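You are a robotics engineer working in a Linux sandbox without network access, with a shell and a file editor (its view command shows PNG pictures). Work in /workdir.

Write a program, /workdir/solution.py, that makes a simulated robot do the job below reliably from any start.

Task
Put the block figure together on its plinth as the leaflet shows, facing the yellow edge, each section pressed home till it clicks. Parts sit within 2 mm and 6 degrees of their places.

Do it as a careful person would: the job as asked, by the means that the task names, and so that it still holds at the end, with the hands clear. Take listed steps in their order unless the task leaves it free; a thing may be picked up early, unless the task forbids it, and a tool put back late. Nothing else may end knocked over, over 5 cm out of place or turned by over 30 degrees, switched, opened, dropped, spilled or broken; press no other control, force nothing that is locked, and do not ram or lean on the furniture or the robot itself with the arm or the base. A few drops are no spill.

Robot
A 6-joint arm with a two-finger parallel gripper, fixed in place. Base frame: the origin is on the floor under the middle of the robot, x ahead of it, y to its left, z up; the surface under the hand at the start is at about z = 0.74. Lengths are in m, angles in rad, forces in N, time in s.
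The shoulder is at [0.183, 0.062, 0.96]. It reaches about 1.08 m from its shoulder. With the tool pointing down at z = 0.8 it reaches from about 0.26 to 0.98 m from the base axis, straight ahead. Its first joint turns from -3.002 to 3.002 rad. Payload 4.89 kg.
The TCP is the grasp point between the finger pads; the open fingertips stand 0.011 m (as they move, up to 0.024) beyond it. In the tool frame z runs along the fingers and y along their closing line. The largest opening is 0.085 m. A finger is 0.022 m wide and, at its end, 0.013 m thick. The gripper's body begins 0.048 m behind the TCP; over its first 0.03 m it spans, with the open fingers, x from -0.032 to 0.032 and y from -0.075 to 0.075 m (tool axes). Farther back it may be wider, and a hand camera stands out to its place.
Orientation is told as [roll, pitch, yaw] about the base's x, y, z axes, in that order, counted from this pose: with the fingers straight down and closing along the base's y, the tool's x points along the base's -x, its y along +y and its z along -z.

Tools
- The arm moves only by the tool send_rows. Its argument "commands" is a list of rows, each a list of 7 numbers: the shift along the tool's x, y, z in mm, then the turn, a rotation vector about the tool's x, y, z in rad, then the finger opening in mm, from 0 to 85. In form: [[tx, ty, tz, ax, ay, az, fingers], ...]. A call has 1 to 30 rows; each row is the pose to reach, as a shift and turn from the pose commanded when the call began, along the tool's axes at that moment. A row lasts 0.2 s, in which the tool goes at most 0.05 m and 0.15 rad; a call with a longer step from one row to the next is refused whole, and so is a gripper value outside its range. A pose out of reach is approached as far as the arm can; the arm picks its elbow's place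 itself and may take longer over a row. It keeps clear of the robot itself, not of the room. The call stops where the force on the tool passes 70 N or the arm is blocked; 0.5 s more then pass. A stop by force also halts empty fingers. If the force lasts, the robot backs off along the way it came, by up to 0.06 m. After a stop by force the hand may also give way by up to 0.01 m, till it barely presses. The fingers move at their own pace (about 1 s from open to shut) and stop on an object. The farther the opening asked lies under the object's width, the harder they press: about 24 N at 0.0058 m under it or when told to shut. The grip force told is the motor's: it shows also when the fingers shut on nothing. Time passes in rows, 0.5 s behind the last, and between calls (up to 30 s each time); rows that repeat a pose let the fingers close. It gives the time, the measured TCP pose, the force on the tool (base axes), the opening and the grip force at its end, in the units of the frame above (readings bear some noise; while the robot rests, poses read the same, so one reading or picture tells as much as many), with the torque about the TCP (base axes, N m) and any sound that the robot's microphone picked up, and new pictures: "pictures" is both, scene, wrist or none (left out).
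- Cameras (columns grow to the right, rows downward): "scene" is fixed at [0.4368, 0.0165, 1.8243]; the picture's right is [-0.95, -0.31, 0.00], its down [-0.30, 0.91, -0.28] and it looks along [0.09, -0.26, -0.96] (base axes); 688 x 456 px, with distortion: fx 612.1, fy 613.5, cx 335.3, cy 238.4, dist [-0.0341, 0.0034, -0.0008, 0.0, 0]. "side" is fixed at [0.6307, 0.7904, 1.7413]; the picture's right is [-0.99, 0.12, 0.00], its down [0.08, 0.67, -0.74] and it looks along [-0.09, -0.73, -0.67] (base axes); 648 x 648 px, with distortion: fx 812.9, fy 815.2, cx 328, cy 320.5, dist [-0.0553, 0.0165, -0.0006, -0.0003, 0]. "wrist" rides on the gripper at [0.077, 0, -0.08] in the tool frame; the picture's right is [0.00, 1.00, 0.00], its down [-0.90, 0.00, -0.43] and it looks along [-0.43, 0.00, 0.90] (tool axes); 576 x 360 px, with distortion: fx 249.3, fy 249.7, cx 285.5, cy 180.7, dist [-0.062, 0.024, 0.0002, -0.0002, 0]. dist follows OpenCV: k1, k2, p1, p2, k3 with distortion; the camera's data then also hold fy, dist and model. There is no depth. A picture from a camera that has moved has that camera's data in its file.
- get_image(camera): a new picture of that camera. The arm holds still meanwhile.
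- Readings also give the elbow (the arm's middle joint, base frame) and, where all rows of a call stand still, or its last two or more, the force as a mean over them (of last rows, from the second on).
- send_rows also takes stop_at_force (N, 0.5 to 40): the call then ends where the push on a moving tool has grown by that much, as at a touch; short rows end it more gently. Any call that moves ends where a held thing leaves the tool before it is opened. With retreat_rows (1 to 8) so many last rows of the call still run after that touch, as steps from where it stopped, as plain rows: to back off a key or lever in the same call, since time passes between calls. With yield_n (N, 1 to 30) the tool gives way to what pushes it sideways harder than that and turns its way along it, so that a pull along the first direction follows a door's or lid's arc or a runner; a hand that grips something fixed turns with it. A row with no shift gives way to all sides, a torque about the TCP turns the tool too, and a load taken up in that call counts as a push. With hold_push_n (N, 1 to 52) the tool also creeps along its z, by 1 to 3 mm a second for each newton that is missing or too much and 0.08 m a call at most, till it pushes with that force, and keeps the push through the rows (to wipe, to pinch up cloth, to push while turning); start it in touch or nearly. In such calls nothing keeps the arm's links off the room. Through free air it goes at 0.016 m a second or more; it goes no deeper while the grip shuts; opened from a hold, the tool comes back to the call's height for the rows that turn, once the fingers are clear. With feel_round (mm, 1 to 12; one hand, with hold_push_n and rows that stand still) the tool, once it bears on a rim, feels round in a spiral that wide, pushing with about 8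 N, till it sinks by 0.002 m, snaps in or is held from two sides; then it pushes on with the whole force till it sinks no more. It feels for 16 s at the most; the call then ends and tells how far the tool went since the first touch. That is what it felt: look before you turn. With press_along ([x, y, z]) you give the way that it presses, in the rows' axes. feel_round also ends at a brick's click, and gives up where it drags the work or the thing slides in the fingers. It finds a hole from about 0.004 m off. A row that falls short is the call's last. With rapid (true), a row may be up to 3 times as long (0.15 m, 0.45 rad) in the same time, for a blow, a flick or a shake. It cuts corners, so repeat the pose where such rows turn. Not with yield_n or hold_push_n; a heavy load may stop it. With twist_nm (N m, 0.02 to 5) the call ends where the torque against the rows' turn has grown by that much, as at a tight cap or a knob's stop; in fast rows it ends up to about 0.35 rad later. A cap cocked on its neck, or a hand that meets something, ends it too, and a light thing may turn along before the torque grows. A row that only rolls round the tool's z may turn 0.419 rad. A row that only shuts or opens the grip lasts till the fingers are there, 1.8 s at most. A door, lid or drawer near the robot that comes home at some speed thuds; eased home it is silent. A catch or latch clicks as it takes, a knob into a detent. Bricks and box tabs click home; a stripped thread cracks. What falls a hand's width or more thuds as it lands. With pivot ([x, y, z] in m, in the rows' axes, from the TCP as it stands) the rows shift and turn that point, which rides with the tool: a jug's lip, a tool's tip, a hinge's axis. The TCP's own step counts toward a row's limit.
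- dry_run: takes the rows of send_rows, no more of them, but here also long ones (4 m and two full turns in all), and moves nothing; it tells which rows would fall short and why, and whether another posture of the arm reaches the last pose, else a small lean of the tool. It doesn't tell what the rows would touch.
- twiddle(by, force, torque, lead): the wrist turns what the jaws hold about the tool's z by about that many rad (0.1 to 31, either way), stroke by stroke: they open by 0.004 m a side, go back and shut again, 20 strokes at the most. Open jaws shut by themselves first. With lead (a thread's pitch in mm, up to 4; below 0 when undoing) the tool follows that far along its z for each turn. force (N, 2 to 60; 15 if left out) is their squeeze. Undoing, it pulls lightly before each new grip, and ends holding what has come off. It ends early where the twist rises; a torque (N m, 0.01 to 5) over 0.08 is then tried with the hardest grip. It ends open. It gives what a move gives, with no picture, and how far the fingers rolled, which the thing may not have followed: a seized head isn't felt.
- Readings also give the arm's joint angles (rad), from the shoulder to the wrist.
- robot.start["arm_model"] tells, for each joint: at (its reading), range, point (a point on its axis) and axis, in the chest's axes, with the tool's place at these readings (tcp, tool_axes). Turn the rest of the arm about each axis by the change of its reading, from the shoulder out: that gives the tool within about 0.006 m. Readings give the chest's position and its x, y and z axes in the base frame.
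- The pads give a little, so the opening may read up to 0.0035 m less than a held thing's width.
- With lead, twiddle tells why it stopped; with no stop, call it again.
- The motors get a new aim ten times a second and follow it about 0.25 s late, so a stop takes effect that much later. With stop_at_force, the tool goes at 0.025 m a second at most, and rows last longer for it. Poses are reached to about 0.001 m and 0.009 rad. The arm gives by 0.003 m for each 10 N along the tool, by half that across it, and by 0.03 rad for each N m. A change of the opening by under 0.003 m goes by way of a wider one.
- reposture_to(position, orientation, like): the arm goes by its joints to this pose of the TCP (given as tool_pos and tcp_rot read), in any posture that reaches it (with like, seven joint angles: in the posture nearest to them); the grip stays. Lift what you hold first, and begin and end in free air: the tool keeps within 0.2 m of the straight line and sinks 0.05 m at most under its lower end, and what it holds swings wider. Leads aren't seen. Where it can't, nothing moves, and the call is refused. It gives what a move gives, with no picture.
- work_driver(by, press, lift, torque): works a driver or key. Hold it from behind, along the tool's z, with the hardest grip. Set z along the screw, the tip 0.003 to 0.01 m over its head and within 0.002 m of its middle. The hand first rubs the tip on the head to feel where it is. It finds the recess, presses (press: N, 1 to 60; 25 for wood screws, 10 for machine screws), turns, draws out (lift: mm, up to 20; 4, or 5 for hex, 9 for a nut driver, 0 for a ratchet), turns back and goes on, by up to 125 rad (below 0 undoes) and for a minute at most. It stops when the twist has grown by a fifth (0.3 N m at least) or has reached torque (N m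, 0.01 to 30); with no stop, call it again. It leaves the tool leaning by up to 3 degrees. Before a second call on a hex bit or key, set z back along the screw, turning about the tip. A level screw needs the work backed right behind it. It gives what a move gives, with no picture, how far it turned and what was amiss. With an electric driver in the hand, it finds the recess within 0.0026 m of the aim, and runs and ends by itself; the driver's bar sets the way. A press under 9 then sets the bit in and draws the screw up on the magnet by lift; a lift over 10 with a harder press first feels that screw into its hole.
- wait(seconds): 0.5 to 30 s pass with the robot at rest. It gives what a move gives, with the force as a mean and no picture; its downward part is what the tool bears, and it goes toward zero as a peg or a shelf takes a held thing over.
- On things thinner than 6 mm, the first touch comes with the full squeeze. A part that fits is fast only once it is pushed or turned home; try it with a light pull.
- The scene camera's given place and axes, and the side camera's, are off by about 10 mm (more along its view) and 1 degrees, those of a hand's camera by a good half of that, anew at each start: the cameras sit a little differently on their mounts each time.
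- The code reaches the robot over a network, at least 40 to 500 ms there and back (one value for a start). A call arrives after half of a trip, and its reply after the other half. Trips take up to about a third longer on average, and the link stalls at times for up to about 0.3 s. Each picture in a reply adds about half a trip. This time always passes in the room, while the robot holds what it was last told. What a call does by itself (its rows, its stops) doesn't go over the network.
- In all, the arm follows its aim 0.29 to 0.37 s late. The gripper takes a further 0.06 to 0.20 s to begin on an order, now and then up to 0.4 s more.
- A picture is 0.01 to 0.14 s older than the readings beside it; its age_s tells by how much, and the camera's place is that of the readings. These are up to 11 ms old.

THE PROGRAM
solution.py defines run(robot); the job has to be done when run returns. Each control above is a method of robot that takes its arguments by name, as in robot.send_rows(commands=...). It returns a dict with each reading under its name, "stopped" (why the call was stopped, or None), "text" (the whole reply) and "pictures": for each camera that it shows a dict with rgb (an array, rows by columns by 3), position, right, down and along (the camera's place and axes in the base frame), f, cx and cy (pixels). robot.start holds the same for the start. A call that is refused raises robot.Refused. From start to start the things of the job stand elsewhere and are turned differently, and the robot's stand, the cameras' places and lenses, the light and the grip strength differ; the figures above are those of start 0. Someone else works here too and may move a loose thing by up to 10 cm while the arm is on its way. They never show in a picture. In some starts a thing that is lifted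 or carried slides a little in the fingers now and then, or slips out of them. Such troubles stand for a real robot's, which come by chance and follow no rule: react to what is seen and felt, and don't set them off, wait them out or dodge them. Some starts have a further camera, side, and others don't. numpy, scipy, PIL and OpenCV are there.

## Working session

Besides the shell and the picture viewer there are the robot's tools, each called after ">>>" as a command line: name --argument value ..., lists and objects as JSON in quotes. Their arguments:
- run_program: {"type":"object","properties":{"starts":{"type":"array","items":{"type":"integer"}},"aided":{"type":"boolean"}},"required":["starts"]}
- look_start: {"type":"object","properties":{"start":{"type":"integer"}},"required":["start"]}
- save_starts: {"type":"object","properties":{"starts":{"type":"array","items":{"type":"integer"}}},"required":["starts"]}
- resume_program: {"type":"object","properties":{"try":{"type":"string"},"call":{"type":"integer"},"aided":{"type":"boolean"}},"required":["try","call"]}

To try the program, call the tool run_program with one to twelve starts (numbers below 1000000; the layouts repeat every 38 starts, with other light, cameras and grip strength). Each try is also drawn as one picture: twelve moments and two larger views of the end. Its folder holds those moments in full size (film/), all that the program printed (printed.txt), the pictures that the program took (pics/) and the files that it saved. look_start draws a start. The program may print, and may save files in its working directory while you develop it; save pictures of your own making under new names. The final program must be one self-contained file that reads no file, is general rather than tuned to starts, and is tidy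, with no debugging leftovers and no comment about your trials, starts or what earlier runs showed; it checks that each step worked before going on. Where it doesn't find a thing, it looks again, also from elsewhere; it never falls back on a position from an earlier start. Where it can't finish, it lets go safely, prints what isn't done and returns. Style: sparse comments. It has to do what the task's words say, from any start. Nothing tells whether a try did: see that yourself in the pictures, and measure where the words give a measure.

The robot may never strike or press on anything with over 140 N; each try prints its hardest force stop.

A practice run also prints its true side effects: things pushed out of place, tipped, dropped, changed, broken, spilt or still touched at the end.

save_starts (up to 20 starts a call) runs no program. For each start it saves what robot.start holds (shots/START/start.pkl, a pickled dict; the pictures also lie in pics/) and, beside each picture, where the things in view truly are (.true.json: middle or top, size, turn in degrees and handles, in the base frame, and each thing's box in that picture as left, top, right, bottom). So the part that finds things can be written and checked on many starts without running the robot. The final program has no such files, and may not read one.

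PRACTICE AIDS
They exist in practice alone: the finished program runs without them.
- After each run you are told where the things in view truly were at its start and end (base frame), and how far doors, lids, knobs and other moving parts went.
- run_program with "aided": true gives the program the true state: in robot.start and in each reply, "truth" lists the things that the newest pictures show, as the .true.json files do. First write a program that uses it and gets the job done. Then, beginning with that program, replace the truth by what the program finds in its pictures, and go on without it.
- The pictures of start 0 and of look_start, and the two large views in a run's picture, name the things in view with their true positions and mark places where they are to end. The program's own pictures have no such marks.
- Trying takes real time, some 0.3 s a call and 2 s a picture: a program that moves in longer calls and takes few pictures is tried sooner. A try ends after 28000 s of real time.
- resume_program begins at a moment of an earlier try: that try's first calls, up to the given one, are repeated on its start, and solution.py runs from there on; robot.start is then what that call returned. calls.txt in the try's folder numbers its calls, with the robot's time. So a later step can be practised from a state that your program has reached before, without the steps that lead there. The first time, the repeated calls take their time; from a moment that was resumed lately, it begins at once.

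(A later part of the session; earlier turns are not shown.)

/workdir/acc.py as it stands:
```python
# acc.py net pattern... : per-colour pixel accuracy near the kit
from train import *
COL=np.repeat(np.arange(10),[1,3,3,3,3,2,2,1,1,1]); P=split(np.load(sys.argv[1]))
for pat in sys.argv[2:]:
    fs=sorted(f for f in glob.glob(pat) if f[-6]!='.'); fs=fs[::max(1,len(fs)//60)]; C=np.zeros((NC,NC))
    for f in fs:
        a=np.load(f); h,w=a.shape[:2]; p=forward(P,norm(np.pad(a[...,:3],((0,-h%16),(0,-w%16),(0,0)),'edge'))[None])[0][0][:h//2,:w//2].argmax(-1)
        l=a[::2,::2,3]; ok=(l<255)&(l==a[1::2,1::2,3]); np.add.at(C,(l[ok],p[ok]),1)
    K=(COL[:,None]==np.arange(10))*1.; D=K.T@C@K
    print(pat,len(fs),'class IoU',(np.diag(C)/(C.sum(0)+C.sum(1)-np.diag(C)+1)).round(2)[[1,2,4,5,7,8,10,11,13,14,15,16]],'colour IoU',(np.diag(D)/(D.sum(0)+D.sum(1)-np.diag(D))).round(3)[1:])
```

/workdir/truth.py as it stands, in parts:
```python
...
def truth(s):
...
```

```bash
cd /workdir; export OPENBLAS_NUM_THREADS=1 MALLOC_TRIM_THRESHOLD_=1000000000 MALLOC_MMAP_THRESHOLD_=33554432 MALLOC_TOP_PAD_=67108864; cat truth.py; python3 - <<'E'
from truth import truth
import numpy as np
for lay in range(38):
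    tr=list(truth(lay)); r=[(round(float(np.hypot(x['centre'][0]-.06,x['centre'][1])),2),x['name'][:12],x['tilt']) for x in tr if x['name'] in __import__('dev').SH]
    print(lay,len(r),sorted(r)[-1],sorted(r)[0], end=' | ')
E
timeout 560 python3 ksim.py full 0 20 2>&1 | cut -c1-260
```

```text
import json,glob
def truth(s):
    out=[]
    for c in ('scene','side','wrist'):
        try: t=json.load(open(f'/workdir/shots/{s}/pics/000_{c}.true.json'))['things']
        except: continue
        for x in t:
            if not any(o['name']==x['name'] and o['centre']==x['centre'] for o in out): out.append(x)
    return out
0 16 (0.83, 'brow section', 0) (0.39, 'white-sleeve', 15) | 1 16 (1.0, 'brow section', 0) (0.57, 'white-sleeve', 0) | 2 16 (0.92, 'white figure', 0) (0.57, 'figure ear', 0) | 3 16 (0.97, 'red-sleeved ', 90) (0.45, 'figure ear', 20) | 4 16 (0.92, 'little crown', 13) (0.47, 'red figure h', 0) | 5 16 (0.88, 'brow section', 0) (0.39, 'white-sleeve', 0) | 6 16 (0.94, 'white figure', 0) (0.52, 'figure ear', 0) | 7 16 (0.99, 'white figure', 0) (0.5, 'figure ear', 0) | 8 16 (0.96, 'red figure h', 20) (0.64, 'figure plint', 0) | 9 16 (0.92, 'red-sleeved ', 0) (0.55, 'red figure h', 17) | 10 16 (0.99, 'white-booted', 0) (0.55, 'red-booted l', 13) | 11 16 (0.93, 'figure ear', 0) (0.5, 'red figure h', 20) | 12 16 (0.92, 'brow section', 0) (0.56, 'red-booted l', 17) | 13 16 (0.92, 'brow section', 7) (0.56, 'snout sectio', 0) | 14 16 (0.9, 'brow section', 0) (0.54, 'red-booted l', 11) | 15 16 (0.99, 'brow section', 14) (0.5, 'figure ear', 90) | 16 16 (0.92, 'belly sectio', 7) (0.52, 'red figure h', 0) | 17 16 (0.98, 'brow section', 0) (0.56, 'figure ear', 0) | 18 16 (0.93, 'white figure', 15) (0.48, 'figure ear', 90) | 19 16 (0.97, 'red-sleeved ', 0) (0.44, 'red-booted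 l', 18) | 20 16 (0.86, 'figure ear', 22) (0.47, 'red-booted l', 0) | 21 16 (0.99, 'belly sectio', 0) (0.57, 'red figure h', 0) | 22 16 (1.03, 'brow section', 7) (0.55, 'neck section', 13) | 23 16 (1.05, 'brow section', 0) (0.6, 'red-booted l', 0) | 24 16 (0.92, 'belly sectio', 15) (0.55, 'figure ear', 0) | 25 16 (0.93, 'brow section', 0) (0.54, 'white-sleeve', 90) | 26 16 (0.93, 'little crown', 0) (0.4, 'red figure h', 0) | 27 16 (0.99, 'brow section', 0) (0.55, 'figure ear', 90) | 28 16 (1.0, 'brow section', 10) (0.56, 'figure ear', 0) | 29 16 (1.0, 'brow section', 0) (0.59, 'figure ear', 0) | 30 16 (0.86, 'belly sectio', 0) (0.48, 'red-booted l', 0) | 31 16 (0.94, 'white figure', 0) (0.61, 'figure ear', 0) | 32 16 (0.93, 'belly sectio', 0) (0.53, 'red-booted l', 0) | 33 16 (0.86, 'white-sleeve', 90) (0.52, 'red-booted l', 12) | 34 16 (0.92, 'red-sleeved ', 0) (0.64, 'figure ear', 0) | 35 16 (0.95, 'figure ear', 0) (0.45, 'neck section', 14) | 36 16 (0.83, 'little crown', 0) (0.52, 'red figure h', 0) | 37 16 (0.91, 'red-sleeved ', 90) (0.43, 'red figure h', 90) | 0 right ear x30 >18 y0 rows 1367 h 97 t 71/6.1
1  rows 1290 h 106 t 59/5.9
2  rows 1322 h 111 t 49/4.7
3 red-sleev x30 >0 y0 rows 1380 h 96 t 56/6.0
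4 right ear x15 >18 y0 | white-sle y30 >66 y51 >0 y0 rows 1509 h 90 t 86/9.2
5  rows 1255 h 100 t 40/2.7
6 white-sle y24 >66 y51 >0 y0 rows 1471 h 94 t 49/3.1
7  rows 1288 h 101 t 56/6.3
8 red hand x15 >0 y0 rows 1440 h 98 t 50/2.9
```

```bash
cd /workdir; sed -n 20,140p src/b_view.py; cat src/c_net.py src/d_fit.py; head -8 src/x_weights.py | cut -c1-200; tail -3 src/x_weights.py | cut -c1-100; cat build.py pack.py
```

```text
# ---------------------------------------------------------------- pictures

def camera_pose(picture):
    u, _, vt = np.linalg.svd(np.array([picture['right'], picture['down'], picture['along']], float).T)
    return pose(picture['position'], u @ vt)


class View:
    """A picture with its camera. `mount` is the shared correction of the camera's given pose."""

    def __init__(self, picture, mount, given=None, tool=None, opening=0.0, load=()):
        self.rgb, self.mount, self.tool, self.opening, self.load = picture['rgb'], mount, tool, opening, load
        self.given = camera_pose(picture) if given is None else given
        self.focal = np.array([picture['f'], picture.get('fy', picture['f'])])
        self.middle = np.array([picture['cx'], picture['cy']])
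        self.dist = np.array(picture.get('dist', np.zeros(5)), float)
        self.size = np.array(self.rgb.shape[1::-1])

    def evidence(self):
        """Support for each pixel class, 0 to 255; the right colour on another face counts in part."""
        alike = 0.65 * (COLOUR[:, None] == COLOUR) + 0.35 * np.eye(len(COLOUR))
        return (classify(self.rgb) @ (255 * alike).astype(np.float32)).astype(np.uint8)

    def texture(self):
        """The picture's fine detail, at an even contrast."""
        grey = np.log(self.rgb.mean(-1, dtype=np.float32) + 8)
        fine = cv2.GaussianBlur(grey, None, 0.8) - cv2.GaussianBlur(grey, None, 3)
        return fine / (np.sqrt(cv2.GaussianBlur(fine ** 2, None, 6)) + 0.02)

    def support(self, pixels, kinds):
        at = np.clip((pixels - 0.5) / 2, 0, self.size // 2 - 1.001)
        (x, y), (a, b) = np.moveaxis(at.astype(int), -1, 0), np.moveaxis(at % 1, -1, 0)
        e = self.evidence
        return ((e[y, x, kinds] * (1 - a) + e[y, x + 1, kinds] * a) * (1 - b)
                + (e[y + 1, x, kinds] * (1 - a) + e[y + 1, x + 1, kinds] * a) * b) / 255

    @property
    def camera(self):
        return self.given @ self.mount

    @property
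    def eye(self):
        return self.camera[:3, 3]

    def _bend(self, x, y):
        k1, k2, p1, p2, k3 = self.dist
        r = np.minimum(x * x + y * y, 3.0)
        gain = 1 + r * (k1 + r * (k2 + r * k3))
        return x * gain + 2 * p1 * x * y + p2 * (r + 2 * x * x), y * gain + p1 * (r + 2 * y * y) + 2 * p2 * x * y

    def pixels(self, local):
        """Pixels of points in the camera's frame; those behind it land far outside."""
        z = np.maximum(local[..., 2], 1e-4)
        return np.stack(self._bend(local[..., 0] / z, local[..., 1] / z), -1) * self.focal + self.middle

    def project(self, points):
        return self.pixels(apply(inv(self.camera), points))

    def rays(self, pixels):
        aim = (pixels - self.middle) / self.focal
        flat = aim.copy()
        for _ in range(4):
            flat += aim - np.stack(self._bend(flat[..., 0], flat[..., 1]), -1)
        return unit(np.concatenate([flat, np.ones_like(flat[..., :1])], -1)) @ self.camera[:3, :3].T

    def inside(self, pixels, margin=0):
        return ((pixels >= margin) & (pixels <= self.size - 1 - margin)).all(-1)

    def shows(self, points, margin=0):
        return self.inside(self.project(points), margin) & np.isinf(self.hand_distance(unit(points - self.eye)))

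    def hand_distance(self, rays, margin=1.5 * MM):
        """Distance along rays to the fingers or what they hold."""
        distance = np.full(rays.shape[:-1], np.inf)
        if self.tool is not None:
            for boxes, T in [(finger_boxes(self.opening), self.tool), *((shape.boxes, T) for shape, T in self.load)]:
                distance = np.minimum(distance, entry(boxes + [[-margin], [margin]], apply(inv(T), self.eye), rays @ T[:3, :3])[0])
        return distance

    def trace(self, things, rays):
        """Distance, pixel class and index of the first of the things, each a (shape, pose), that rays meet."""
        distance, eye = np.full(len(rays), np.inf), self.eye
        kinds, owner = np.zeros(len(rays), int), np.full(len(rays), -1)
        for i, (shape, T) in enumerate(things):
            to = shape.middle(T) - eye
            near = np.flatnonzero(rays @ to > np.sqrt(max(to @ to - shape.radius ** 2, 0)) - 1e-4)
            if len(near):
                d, k = shape.cast(apply(inv(T), eye), rays[near] @ T[:3, :3])
                first = d < distance[near]
                distance[near[first]], kinds[near[first]], owner[near[first]] = d[first], k[first], i
        return distance, kinds, owner

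    def outline(self, shape, T, others=()):
        """The visible edge points of a shape: place in it, pixel, outward way in the picture and the two classes."""
        world = apply(T, shape.edge_points)
        sight = unit(world - self.eye)
        pixels = self.project(world)
        keep = (np.sum(sight * (shape.edge_normals @ T[:3, :3].T), 1) < -0.12) & self.inside(pixels, 3)
        local, world, pixels, kinds = shape.edge_points[keep], world[keep], pixels[keep], shape.edge_kinds[keep]
        outward = shape.edge_outward[keep] @ T[:3, :3].T
        along = unit(self.project(world + np.cross(outward, shape.edge_normals[keep] @ T[:3, :3].T) * 1e-4) - pixels)
        way = along[:, ::-1] * [1, -1]
        way *= np.sign(np.sum(way * (self.project(world + outward * 1e-4) - pixels), 1))[:, None]
        rays = self.rays(np.concatenate([pixels - 1.2 * way, pixels + 1.5 * way]))
        distance, seen, owner = (a.reshape(2, -1) for a in self.trace([(shape, T), *others], rays))
        reach = np.linalg.norm(world - self.eye, axis=1)
        covered = (self.hand_distance(rays).reshape(2, -1) < reach - 4 * MM).any(0)
        keep = ((seen[0] == kinds) & (owner[0] == 0) & (np.abs(distance[0] - reach) < 0.04 * reach) & ~covered
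                & (seen[1] != kinds) & (distance[1] > 0.96 * reach))
        return local[keep], pixels[keep], way[keep], kinds[keep], seen[1][keep]


@functools.lru_cache(None)
def network():
    numbers = np.frombuffer(zlib.decompress(base64.b85decode(WEIGHTS)), np.int8).astype(np.float32)
    ends = np.cumsum([rows * columns for rows, columns, _ in LAYERS])
    return [part.reshape(rows, columns) * np.float32(step) for part, (rows, columns, step) in zip(np.split(numbers, ends), LAYERS)]


def convolve(x, layer):
    height, width, depth = x.shape
    if len(layer) > depth + 1:
        x = np.lib.stride_tricks.sliding_window_view(np.pad(x, ((1, 1), (1, 1), (0, 0))), (3, 3, depth))
    return (x.reshape(height * width, -1) @ layer[:-1] + layer[-1]).reshape(height, width, -1)


def classify(rgb):
    """Chance of each pixel class, at half the picture's size, from a small U-shaped network."""
    height, width = rgb.shape[:2]
    x = np.sqrt(np.pad(rgb, ((0, -height % 16), (0, -width % 16), (0, 0)), 'edge') / np.float32(255)) * 4 - np.float32(2.6)
    layers, levels = iter(network()), []
    for _ in range(4):
        x = np.concatenate([x[i::2, j::2] for i in (0, 1) for j in (0, 1)], -1)
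        for _ in range(2):
            x = np.maximum(convolve(x, next(layers)), 0)
        levels.append(x)
    for level in levels[-2::-1]:
        x = np.maximum(convolve(x.repeat(2, 0).repeat(2, 1) + level, next(layers)), 0)
    x = convolve(x, next(layers))[:height // 2, :width // 2]
    x = np.exp(x - x.max(-1, keepdims=True))
    return x / x.sum(-1, keepdims=True)


# ---------------------------------------------------------------- fitting shapes to pictures

FREE = np.array([0.02, 0.02, 0.02, 0.4, 0.4, 0.4])
FLAT = np.array([0.02, 0.02, 0.0001, 0.001, 0.001, 0.4])
MOUNT = np.array([0.006, 0.006, 0.008, 0.012, 0.012, 0.012])


class Body:
    """A shape at a pose, with the shapes fixed on it; `slack` is how freely a fit may move it along and about `axes`."""

    def __init__(self, shape, T=None, slack=FREE, axes=np.eye(3), riders=()):
        self.shape, self.pose, self.slack, self.axes, self.riders = shape, T, slack, axes, list(riders)

    @property
    def middle(self):
        return self.shape.middle(self.pose)

    @property
    def pieces(self):
        return [] if self.pose is None else [(self.shape, self.pose)] + [(s, self.pose @ T) for s, T in self.riders]


def pieces_of(bodies, *but):
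    return [piece for body in bodies if body not in but for piece in body.pieces]


def find_edges(view, body, others, window):
    """Looks across the body's outline for the change of class: points on it, pixels found, ways and strengths."""
    pieces, found = body.pieces, []
    for i, (shape, T) in enumerate(pieces):
        to = shape.middle(T) - view.eye
        if to @ view.camera[:3, 2] > 0.5 * np.linalg.norm(to) - shape.radius:
            local, *rest = view.outline(shape, T, pieces[:i] + pieces[i + 1:] + others)
            found.append((apply(T, local), *rest))
    if not any(len(f[0]) for f in found):
        return None
    points, pixels, way, inner, outer = map(np.concatenate, zip(*found))
    steps = np.arange(-window - 2, window + 3)
    line = pixels[:, None] + way[:, None] * steps[:, None]
    own = view.support(line, inner[:, None])
    backdrop = (COLOUR[outer] == OTHER) | (COLOUR[outer] >= FELT)
    contrast = own - np.where(backdrop[:, None], 1 - own, view.support(line, outer[:, None]))
    fall = (contrast[:, :-5] + contrast[:, 1:-4] + contrast[:, 2:-3] - contrast[:, 3:-2] - contrast[:, 4:-1] - contrast[:, 5:]) / 5
    at = steps[2:-3] + 0.5
    best, rows = (fall * np.exp(-0.5 * (at / window) ** 2)).argmax(1), np.arange(len(fall))
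    before, after = contrast[rows, best + 2], contrast[rows, best + 3]
    offset = at[best] + np.clip(before / np.maximum(before - after, 0.02) - 0.5, -1, 1)
    return points, pixels + way * offset[:, None], way, np.clip(fall[rows, best], 0, 1), offset


def refine(views, bodies, others=(), windows=(6, 4, 3), calibrate=False):
    """Moves the bodies, and on request the views' shared camera mount, till their outlines lie on the pictures' edges."""
    anchors, mount = [body.pose for body in bodies], views[0].mount
    for window in windows:
        seen = []
        for view, (i, body) in itertools.product(views, enumerate(bodies)):
            edges = find_edges(view, body, pieces_of(bodies, body) + list(others), window)
            if edges is not None:
                seen.append((view, i, apply(inv(body.pose), edges[0]), *edges[1:4]))
        for _ in range(3):
            H, g = np.zeros((6 * len(bodies) + 6,) * 2), np.zeros(6 * len(bodies) + 6)
            for view, i, local, pixels, way, strength in seen:
                camera, world = view.camera, apply(bodies[i].pose, local)
                p = apply(inv(camera), world)
                error = np.sum((view.pixels(p) - pixels) * way, 1)
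                a = way * view.focal / p[:, 2:]
                a = np.c_[a, -np.sum(a * p[:, :2], 1) / p[:, 2]]
                b = a @ camera[:3, :3].T
                J = np.c_[b, np.cross(world - bodies[i].middle, b), -a, -np.cross(p, a)]
                weighted = J.T * (strength ** 2 / (1 + (3 * error / window) ** 2) / 3)
                at = np.r_[6 * i:6 * i + 6, -6:0]
                H[np.ix_(at, at)] += weighted @ J
                g[at] += weighted @ error
            for i, (body, anchor) in enumerate(zip(bodies, anchors)):
                J = np.kron(np.eye(2), body.axes.T) / body.slack[:, None]
                H[6 * i:6 * i + 6, 6 * i:6 * i + 6] += J.T @ J
                g[6 * i:6 * i + 6] += J.T @ J @ np.r_[body.middle - body.shape.middle(anchor), rotvec(body.pose @ inv(anchor))]
            H[-6:, -6:] += np.diag(1 / MOUNT ** 2)
            g[-6:] += np.r_[mount[:3, 3], rotvec(mount)] / MOUNT ** 2
            n = len(g) if calibrate else len(g) - 6
            steps = -np.linalg.solve(H[:n, :n], g[:n]).reshape(-1, 6)
            for body, step in zip(bodies, steps):
                body.pose = pose(body.middle + step[:3], rot(step[3:])) @ shifted(body.pose, -body.middle)
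            if calibrate:
                mount[:] = mount @ pose(steps[-1, :3], rot(steps[-1, 3:]))


def coverage(view, shape, T, others=()):
    """The area of a shape that a picture should show, and that area weighted by agreement from -1 to 1."""
    corners = view.project(apply(T, shape.corners))
    low, high = np.maximum(corners.min(0), 0), np.minimum(corners.max(0), view.size - 1)
    if (high - low).min() < 3:
        return np.zeros(2)
    step = max(1.5, np.sqrt(np.prod(high - low) / 1200))
    pixels = grid(*[np.arange(a, b, step) for a, b in zip(low, high)])
    rays = view.rays(pixels)
    distance, kinds, owner = view.trace([(shape, T), *others], rays)
    mine = (owner == 0) & (view.hand_distance(rays) > distance)
    area = (step * distance[mine] / view.focal[0]) ** 2 * (rays[mine] @ view.camera[:3, 2]) ** 3
    return np.array([area.sum(), area @ (2 * view.support(pixels[mine], kinds[mine]) - 1)])


def judge(views, body, others=()):
    """How well the pictures bear a body out, from about 0 to 1, and how many whole views of it they amount to."""
    pieces, others = body.pieces, list(others)
    area, agreed = sum(coverage(view, *piece, pieces[:i] + pieces[i + 1:] + others)
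                       for view in views for i, piece in enumerate(pieces))
    edges = [e for e in (find_edges(view, body, others, 3) for view in views) if e is not None]
    if area <= 0 or not edges:
        return 0.0, 0.0
    strength, offset = (np.concatenate([e[k] for e in edges]) for k in (3, 4))
    sharp = np.sum(strength * np.exp(-0.5 * (offset / 1.3) ** 2)) / np.sum(np.maximum(strength, 0.35))
    return 0.6 * agreed / area + 0.4 * sharp, area / sum(shape.areas.sum() / 4 for shape, _ in pieces)


class Clues:
    """A view's evidence from -1 to 1 that neither the fingers nor the known things account for."""
    RIM = 40

    def __init__(self, view, known=()):
        self.view = view
        height, width = view.evidence.shape[:2]
        rays = view.rays(grid(np.arange(0, height, 2), np.arange(0, width, 2))[:, ::-1] * 2 + 1.5)

        def spread(marks):
            return cv2.dilate(marks.reshape((height + 1) // 2, (width + 1) // 2, -1).repeat(2, 0).repeat(2, 1), None)[:height, :width]

        expected = spread(np.eye(len(COLOUR), dtype=np.uint8)[view.trace(known, rays)[1]])
        explained = np.clip((view.evidence * expected)[..., 1:].max(-1, keepdims=True) / np.float32(150) - np.float32(0.4), 0, 1)
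        values = (view.evidence / np.float32(127.5) - np.float32(0.75)) * (1 - explained) - np.float32(0.25)
        values[spread(np.isfinite(view.hand_distance(rays)).astype(np.uint8)) > 0] = 0
        self.values = np.pad(values, ((self.RIM,) * 2, (self.RIM,) * 2, (0, 0)))

    def index(self, points):
        at = np.rint((self.view.project(points) - 0.5) / 2) + self.RIM
        x, y = np.moveaxis(np.clip(at, self.RIM // 2, np.array(self.values.shape[1::-1]) - self.RIM // 2 - 1).astype(int), -1, 0)
        return (y * self.values.shape[1] + x) * len(COLOUR)

    def at(self, points):
        return self.values.ravel()[self.index(points)[..., None] + np.arange(len(COLOUR))]

    def match(self, shape, poses, shifts):
        """Agreeing area for each of the poses under each of some small shifts."""
        eye = self.view.eye
        origins = np.einsum('ki,kij->kj', eye - poses[:, :3, 3], poses[:, :3, :3])
        sight = shape.points - origins[:, None]
        k, n = np.nonzero(np.sum(sight * shape.normals, -1) < 0)
        sight = sight[k, n]
        weight = -shape.areas[n] * np.sum(unit(sight) * shape.normals[n], 1) * (entry(shape.boxes, origins[k], sight)[0] > 0.999)
        world = np.einsum('nij,nj->ni', poses[k, :3, :3], shape.points[n]) + poses[k, :3, 3]
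        spot = world.mean(0)
        dx, dy = np.clip(np.rint((self.view.project(spot + shifts) - self.view.project(spot)) / 2), -self.RIM // 2, self.RIM // 2).astype(int).T
        found = self.values.ravel()[(self.index(world) + shape.kinds[n])[:, None] + (dy * self.values.shape[1] + dx) * len(COLOUR)]
        return np.add.reduceat(found * weight[:, None].astype(np.float32), np.searchsorted(k, np.arange(len(poses))))


def home_in(clues, shape, place, start, spread):
    """Coarse-to-fine search over the three numbers from which `place` makes a pose."""
    best, steps = np.array(start, float), grid(*[np.linspace(-1, 1, 5)] * 3) * spread
    for shrink in 0.6 ** np.arange(7):
        poses = np.array([place(*p) for p in best + steps * shrink])
        scores = sum(c.match(shape, poses, np.zeros((1, 3)))[:, 0] for c in clues)
        best = best + shrink * steps[scores.argmax()]
    return place(*best), scores.max() / shape.areas.sum() * 2


class Imprint:
    """The look of a part just gripped, by which later pictures tell how it has slid in the fingers."""

    def __init__(self, view, shape, grasp):
        width, height = view.size // 2
        eye = apply(inv(view.tool), view.eye)
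        rays = view.rays(grid(np.arange(height), np.arange(width))[:, ::-1] * 2) @ view.tool[:3, :3]
        distance = entry(shape.boxes, apply(inv(grasp), eye), rays @ grasp[:3, :3])[0]
        bare = distance < entry(finger_boxes(view.opening) + [[-1.5 * MM], [1.5 * MM]], eye, rays)[0]
        bare = np.flatnonzero(ndimage.binary_erosion(bare.reshape(height, width)))
        bare = bare[::len(bare) // 1500 + 1]
        self.points = apply(inv(grasp), eye + rays[bare] * distance[bare, None])
        self.pattern = self.sample(view, grasp[None])[0] if len(bare) > 50 else None

    def sample(self, view, grasps):
        T = inv(view.camera) @ view.tool @ grasps
        pixels = view.pixels(self.points @ T[:, :3, :3].transpose(0, 2, 1) + T[:, None, :3, 3]).astype(np.float32)
        values = cv2.remap(view.texture, pixels[..., 0], pixels[..., 1], cv2.INTER_LINEAR)
        return unit(values - values.mean(1, keepdims=True))

    def follow(self, view, grasp):
        """The grasp near a given one that best explains a picture; the given one if none does so well."""
        if self.pattern is None:
            return grasp
        middle = apply(grasp, self.points.mean(0))
        away = unit((middle - apply(inv(view.tool), view.eye)) * [1, 0, 1])
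        best, steps = np.zeros(3), np.array([0.75 * MM, 3 * MM, 0.07])
        for counts, shrink in (((16, 4, 3), 1), ((2, 2, 2), 0.4), ((2, 2, 2), 0.15)):
            slides = best + grid(*[np.arange(-n, n + 1) for n in counts]) * steps * shrink
            grasps = np.array([pose(middle + cross(EY, away) * a + away * b, rot(EY * turn)) for a, b, turn in slides]) @ shifted(grasp, -middle)
            likeness = np.concatenate([self.sample(view, some) @ self.pattern for some in np.array_split(grasps, 10)])
            k = (likeness - 6 * np.linalg.norm(slides[:, :2], axis=1) - 0.3 * np.abs(slides[:, 2])).argmax()
            best = slides[k]
        return grasps[k] if likeness[k] > 0.42 else grasp


# ---------------------------------------------------------------- the pixel classifier: rows, columns and step of each layer

LAYERS = [(109, 24, 0.0125), (217, 24, 0.0213), (97, 32, 0.0178), (289, 32, 0.0196), (129, 32, 0.0164),
          (289, 32, 0.0182), (129, 32, 0.0155), (289, 32, 0.0163), (289, 32, 0.0133), (289, 24, 0.014),
          (217, 24, 0.0161), (25, 20, 0.071)]
WEIGHTS = (
    '@$vET@&5kl>0!Tr*gx#H+w*y<=VxbSn$OOrx}D~W^JnMhm(MPqU0z&VJb(V;`HS6LAU4k%bDJi2r4+9>x3`b`r^nA<u7AFH
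    '(`SNgg|M>X$aC?8hU)JMsY5T)|Iqsj1kB8&_SgNkmCQ4a++oe{uNu>w-zz7*Bg9Kr}|LtG@@;AT!<xhY0tH1xdAAkDkZ+`X
)
import glob,sys
s=''.join(open(f).read() for f in sorted(glob.glob('/workdir/src/[a-w]_*.py')))+open('/workdir/src/x_weights.py').read()
if len(sys.argv)>1: s+=open('/workdir/shim.py').read()
for f in sys.argv[2:]: s+=open(f).read()
open('/workdir/solution.py','w').write(s); compile(s,'solution.py','exec'); print(len(s))
import numpy as np, zlib, base64, sys, textwrap
from train import split, SPEC
P=split(np.load(sys.argv[1])); Q=float(sys.argv[2]) if len(sys.argv)>2 else 8
steps=[float('%.3g'%max(W[:-1].std()/(Q*(2 if i in(0,11) else 1)),np.abs(W).max()/127)) for i,W in enumerate(P)]
raw=b''.join(np.clip(np.round(W/s),-127,127).astype(np.int8).tobytes() for W,s in zip(P,steps))
c=zlib.compressobj(9,zlib.DEFLATED,15,9,zlib.Z_HUFFMAN_ONLY); t=base64.b85encode(c.compress(raw)+c.flush()).decode()
L=', '.join(f'({W.shape[0]}, {W.shape[1]}, {s})' for W,s in zip(P,steps))
L='\n'.join(textwrap.wrap(L.replace(', ',',@').replace('),@','), '),112,initial_indent='LAYERS = [',subsequent_indent=' '*10)).replace('@',' ')
open('src/x_weights.py','w').write('\n\n# ---------------------------------------------------------------- the pixel classifier: rows, columns and step of each layer\n\n'+L+']\nWEIGHTS = (\n'+''.join(f"    '{t[i:i+114]}'\n" for i in range(0,len(t),114))+')\n')
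print(len(t))
```

```bash
cd /workdir; export OPENBLAS_NUM_THREADS=1 MALLOC_TRIM_THRESHOLD_=1000000000 MALLOC_MMAP_THRESHOLD_=33554432 MALLOC_TOP_PAD_=67108864; df -h . | tail -1; du -sh ds runs; free -m | head -2; cat train.py | tail -50; nohup python3 lab2.py runs/015_start87 runs/015_start93 runs/016_start86 runs/017_start* > lab17.log 2>&1 &
```

```text
/dev/vda        252G  6.6G   75G   9% /
2.2G	ds
2.7G	runs
               total        used        free      shared  buff/cache   available
Mem:            3987         478        1813          15        1940        3509
        else: a=np.load(s.f[np.searchsorted(s.pw,r.random())],mmap_mode='r'); x,y=r.random(2)*a.shape[1::-1]
        h,w=a.shape[:2]; sc=np.exp(r.uniform(-.25,.3)); an=r.uniform(0,6.3) if r.random()<.5 else r.normal()*.15
        m=S/2*sc; x=np.clip(x,m*.9,w-m*.9); y=np.clip(y,m*.9,h-m*.9)
        A=sc*np.array([[np.cos(an),-np.sin(an)],[np.sin(an),np.cos(an)]])@np.diag([r.choice([-1,1]),1])
        R=int(m*1.45)+2; x0,y0=max(int(x)-R,0),max(int(y)-R,0); a=np.array(a[y0:int(y)+R,x0:int(x)+R])
        Mx=np.c_[A,[x-x0,y-y0]-A@[(S-1)/2]*1 if 0 else np.array([x-x0,y-y0])-A@np.full(2,(S-1)/2)]
        im=cv2.warpAffine(a[...,:3].astype('f'),Mx,(S,S),flags=cv2.INTER_CUBIC|cv2.WARP_INVERSE_MAP,borderMode=cv2.BORDER_REPLICATE)
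        lab=cv2.warpAffine(a[...,3].copy(),Mx,(S,S),flags=cv2.INTER_NEAREST|cv2.WARP_INVERSE_MAP,borderValue=255)
        u=r.random()
        if u<.3: im=cv2.GaussianBlur(im,(0,0),r.uniform(.4,1.1))
        elif u<.45: im=im+(im-cv2.GaussianBlur(im,(0,0),1.2))*np.float32(r.uniform(0,.8))
        im=(np.clip(im,0,255)/255)**np.float32(np.exp(r.normal()*.12)); g=im.mean(-1,keepdims=True); im=g+(im-g)*np.float32(r.uniform(.85,1.15))
        im=im*(np.exp(r.normal()*.16+r.normal(size=3)*.025+r.normal()*np.array([.035,0,-.045]))*255).astype('f')
        im+=r.standard_normal((S,S,r.choice([1,3])),dtype='f')*np.float32(r.uniform(0,2)**2)
        t=EYE[lab[::2,::2]]+EYE[lab[1::2,::2]]+EYE[lab[::2,1::2]]+EYE[lab[1::2,1::2]]
        return norm(np.clip(im,0,255).round()),t
class Soap:
    def __init__(s,W):
        a,b=W.shape; s.L=np.zeros((a,a),'f');s.R=np.zeros((b,b),'f');s.QL=None;s.m=np.zeros_like(W);s.v=np.zeros_like(W);s.t=0
    def step(s,W,G,lr,wd):
        s.L+=(G@G.T-s.L)*.02; s.R+=(G.T@G-s.R)*.02
        if s.QL is None: s.QL=np.linalg.eigh(s.L)[1][:,::-1].copy(); s.QR=np.linalg.eigh(s.R)[1][:,::-1].copy(); return
        s.t+=1; s.m+=(G-s.m)*.06; g=s.QL.T@G@s.QR; s.v+=(g*g-s.v)*.015
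        u=(s.QL.T@s.m@s.QR)/(np.sqrt(s.v/(1-.985**s.t))+1e-10)/(1-.94**s.t); W-=lr*(s.QL@u@s.QR.T)+lr*wd*W
        if s.t%25==0 or s.t<25:
            A=s.L@s.QL; o=np.argsort(-(s.QL*A).sum(0)); s.v=s.v[o]; s.QL=np.linalg.qr(A[:,o])[0]
            A=s.R@s.QR; o=np.argsort(-(s.QR*A).sum(0)); s.v=s.v[:,o]; s.QR=np.linalg.qr(A[:,o])[0]
def main(init,out,secs,lr0,pats,B=4):
    N=sum(SIZES); sh=[np.frombuffer(mp.RawArray('f',N),'f') for _ in range(3)]; P=split(sh[0]); st=np.frombuffer(mp.RawArray('d',4)); bar=mp.Barrier(2); r=np.random.default_rng(0)
    if init=='-':
        for i,W in enumerate(P): W[:-1]=r.normal(size=W[:-1].shape)*np.sqrt((1 if i>7 else 2)/len(W))
    else: sh[0][:]=np.load(init)
    me=int(os.fork()==0); D=Data(pats,int(time.time())*2+me); G=split(sh[1+me]); GA,GB=split(sh[1]),split(sh[2])
    mine=[i for i in range(len(P)) if (i in (0,1,2,3,5,6,9,11))==me]; O={i:Soap(P[i]) for i in mine}; t0=time.time(); ls=[]; it=0; nxt=60
    while True:
        sh[1+me][:]=0; l=0
        for _ in range(B//2):
            b=[D.one() for _ in range(2)]; l+=grad(P,G,np.stack([a for a,_ in b]),np.stack([a for _,a in b]))/(B//2)
        ls.append(l); it+=1
        if not me: st[0]=(time.time()-t0)/secs
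        bar.wait(); f=st[0]
        if f>=1: break
        lr=lr0*min(1,it/100)*min(1,(1-f)/DECAY+.01)
        for i in mine: O[i].step(P[i],GA[i]+GB[i],np.float32(lr),.02)
        bar.wait()
        if not me and time.time()-t0>nxt: print(it,round(time.time()-t0),round(float(np.mean(ls)),4),flush=True); ls=[]; nxt+=max(60,secs/20); np.save(out,sh[0])
    if me: os._exit(0)
    np.save(out,sh[0]); print('done',it)
if __name__=='__main__':
    main(sys.argv[1],sys.argv[2],float(sys.argv[3]),float(sys.argv[4]),[(p.split('=')[0],float(p.split('=')[1])) for p in sys.argv[5:]])
```

```bash
cd /workdir; sleep 570; cat lab17.log | cut -c1-220; tail -3 tr4.log
```

```text
015_start87 109 dM [-0.3 -0.5  0.2] [-0.08  0.04 -0.01] off [-0.2  0.1 -0. ] [ 0.1 -0.   0. ] [] 65
015_start93 129 dM [-0.1 -0.5  0.1] [-0.08  0.03  0.01] off [ 0.   0.3 -0. ] [ 0.  -0.1 -0. ] [] 78
016_start86 149 dM [ 0.  -1.  -0.1] [-0.12  0.    0.01] off [-0.1  0.3  0. ] [ 0.  0. -0.] [] 117
017_start101 118 dM [-0.2 -0.1  0.1] [-0.04  0.02  0.01] off [0. 0. 0.] [ 0.  0. -0.] [] 96
017_start102 119 dM [-0.1 -0.4  0.3] [-0.09 -0.01  0.02] off [ 0.1  0.3 -0. ] [-0.  -0.1 -0. ] [] 113
017_start52 124 dM [-0.3 -0.9  0.1] [-0.13  0.01 -0.  ] off [0.1 0.1 0. ] [-0.1 -0.  -0. ] [] 118
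017_start56 117 dM [ 0.1 -0.6  0.1] [-0.09  0.01 -0.01] off [-0.  -0.1  0. ] [-0.  0. -0.] [] 101
017_start59 119 dM [-0.3 -0.2  0.4] [-0.04  0.05 -0.01] off [ 0.2  0.  -0. ] [-0.1  0.1 -0. ] [('white fig', 23, 1)] 109
26635 6180 0.2256
27942 6540 0.2137
29228 6900 0.2059
```

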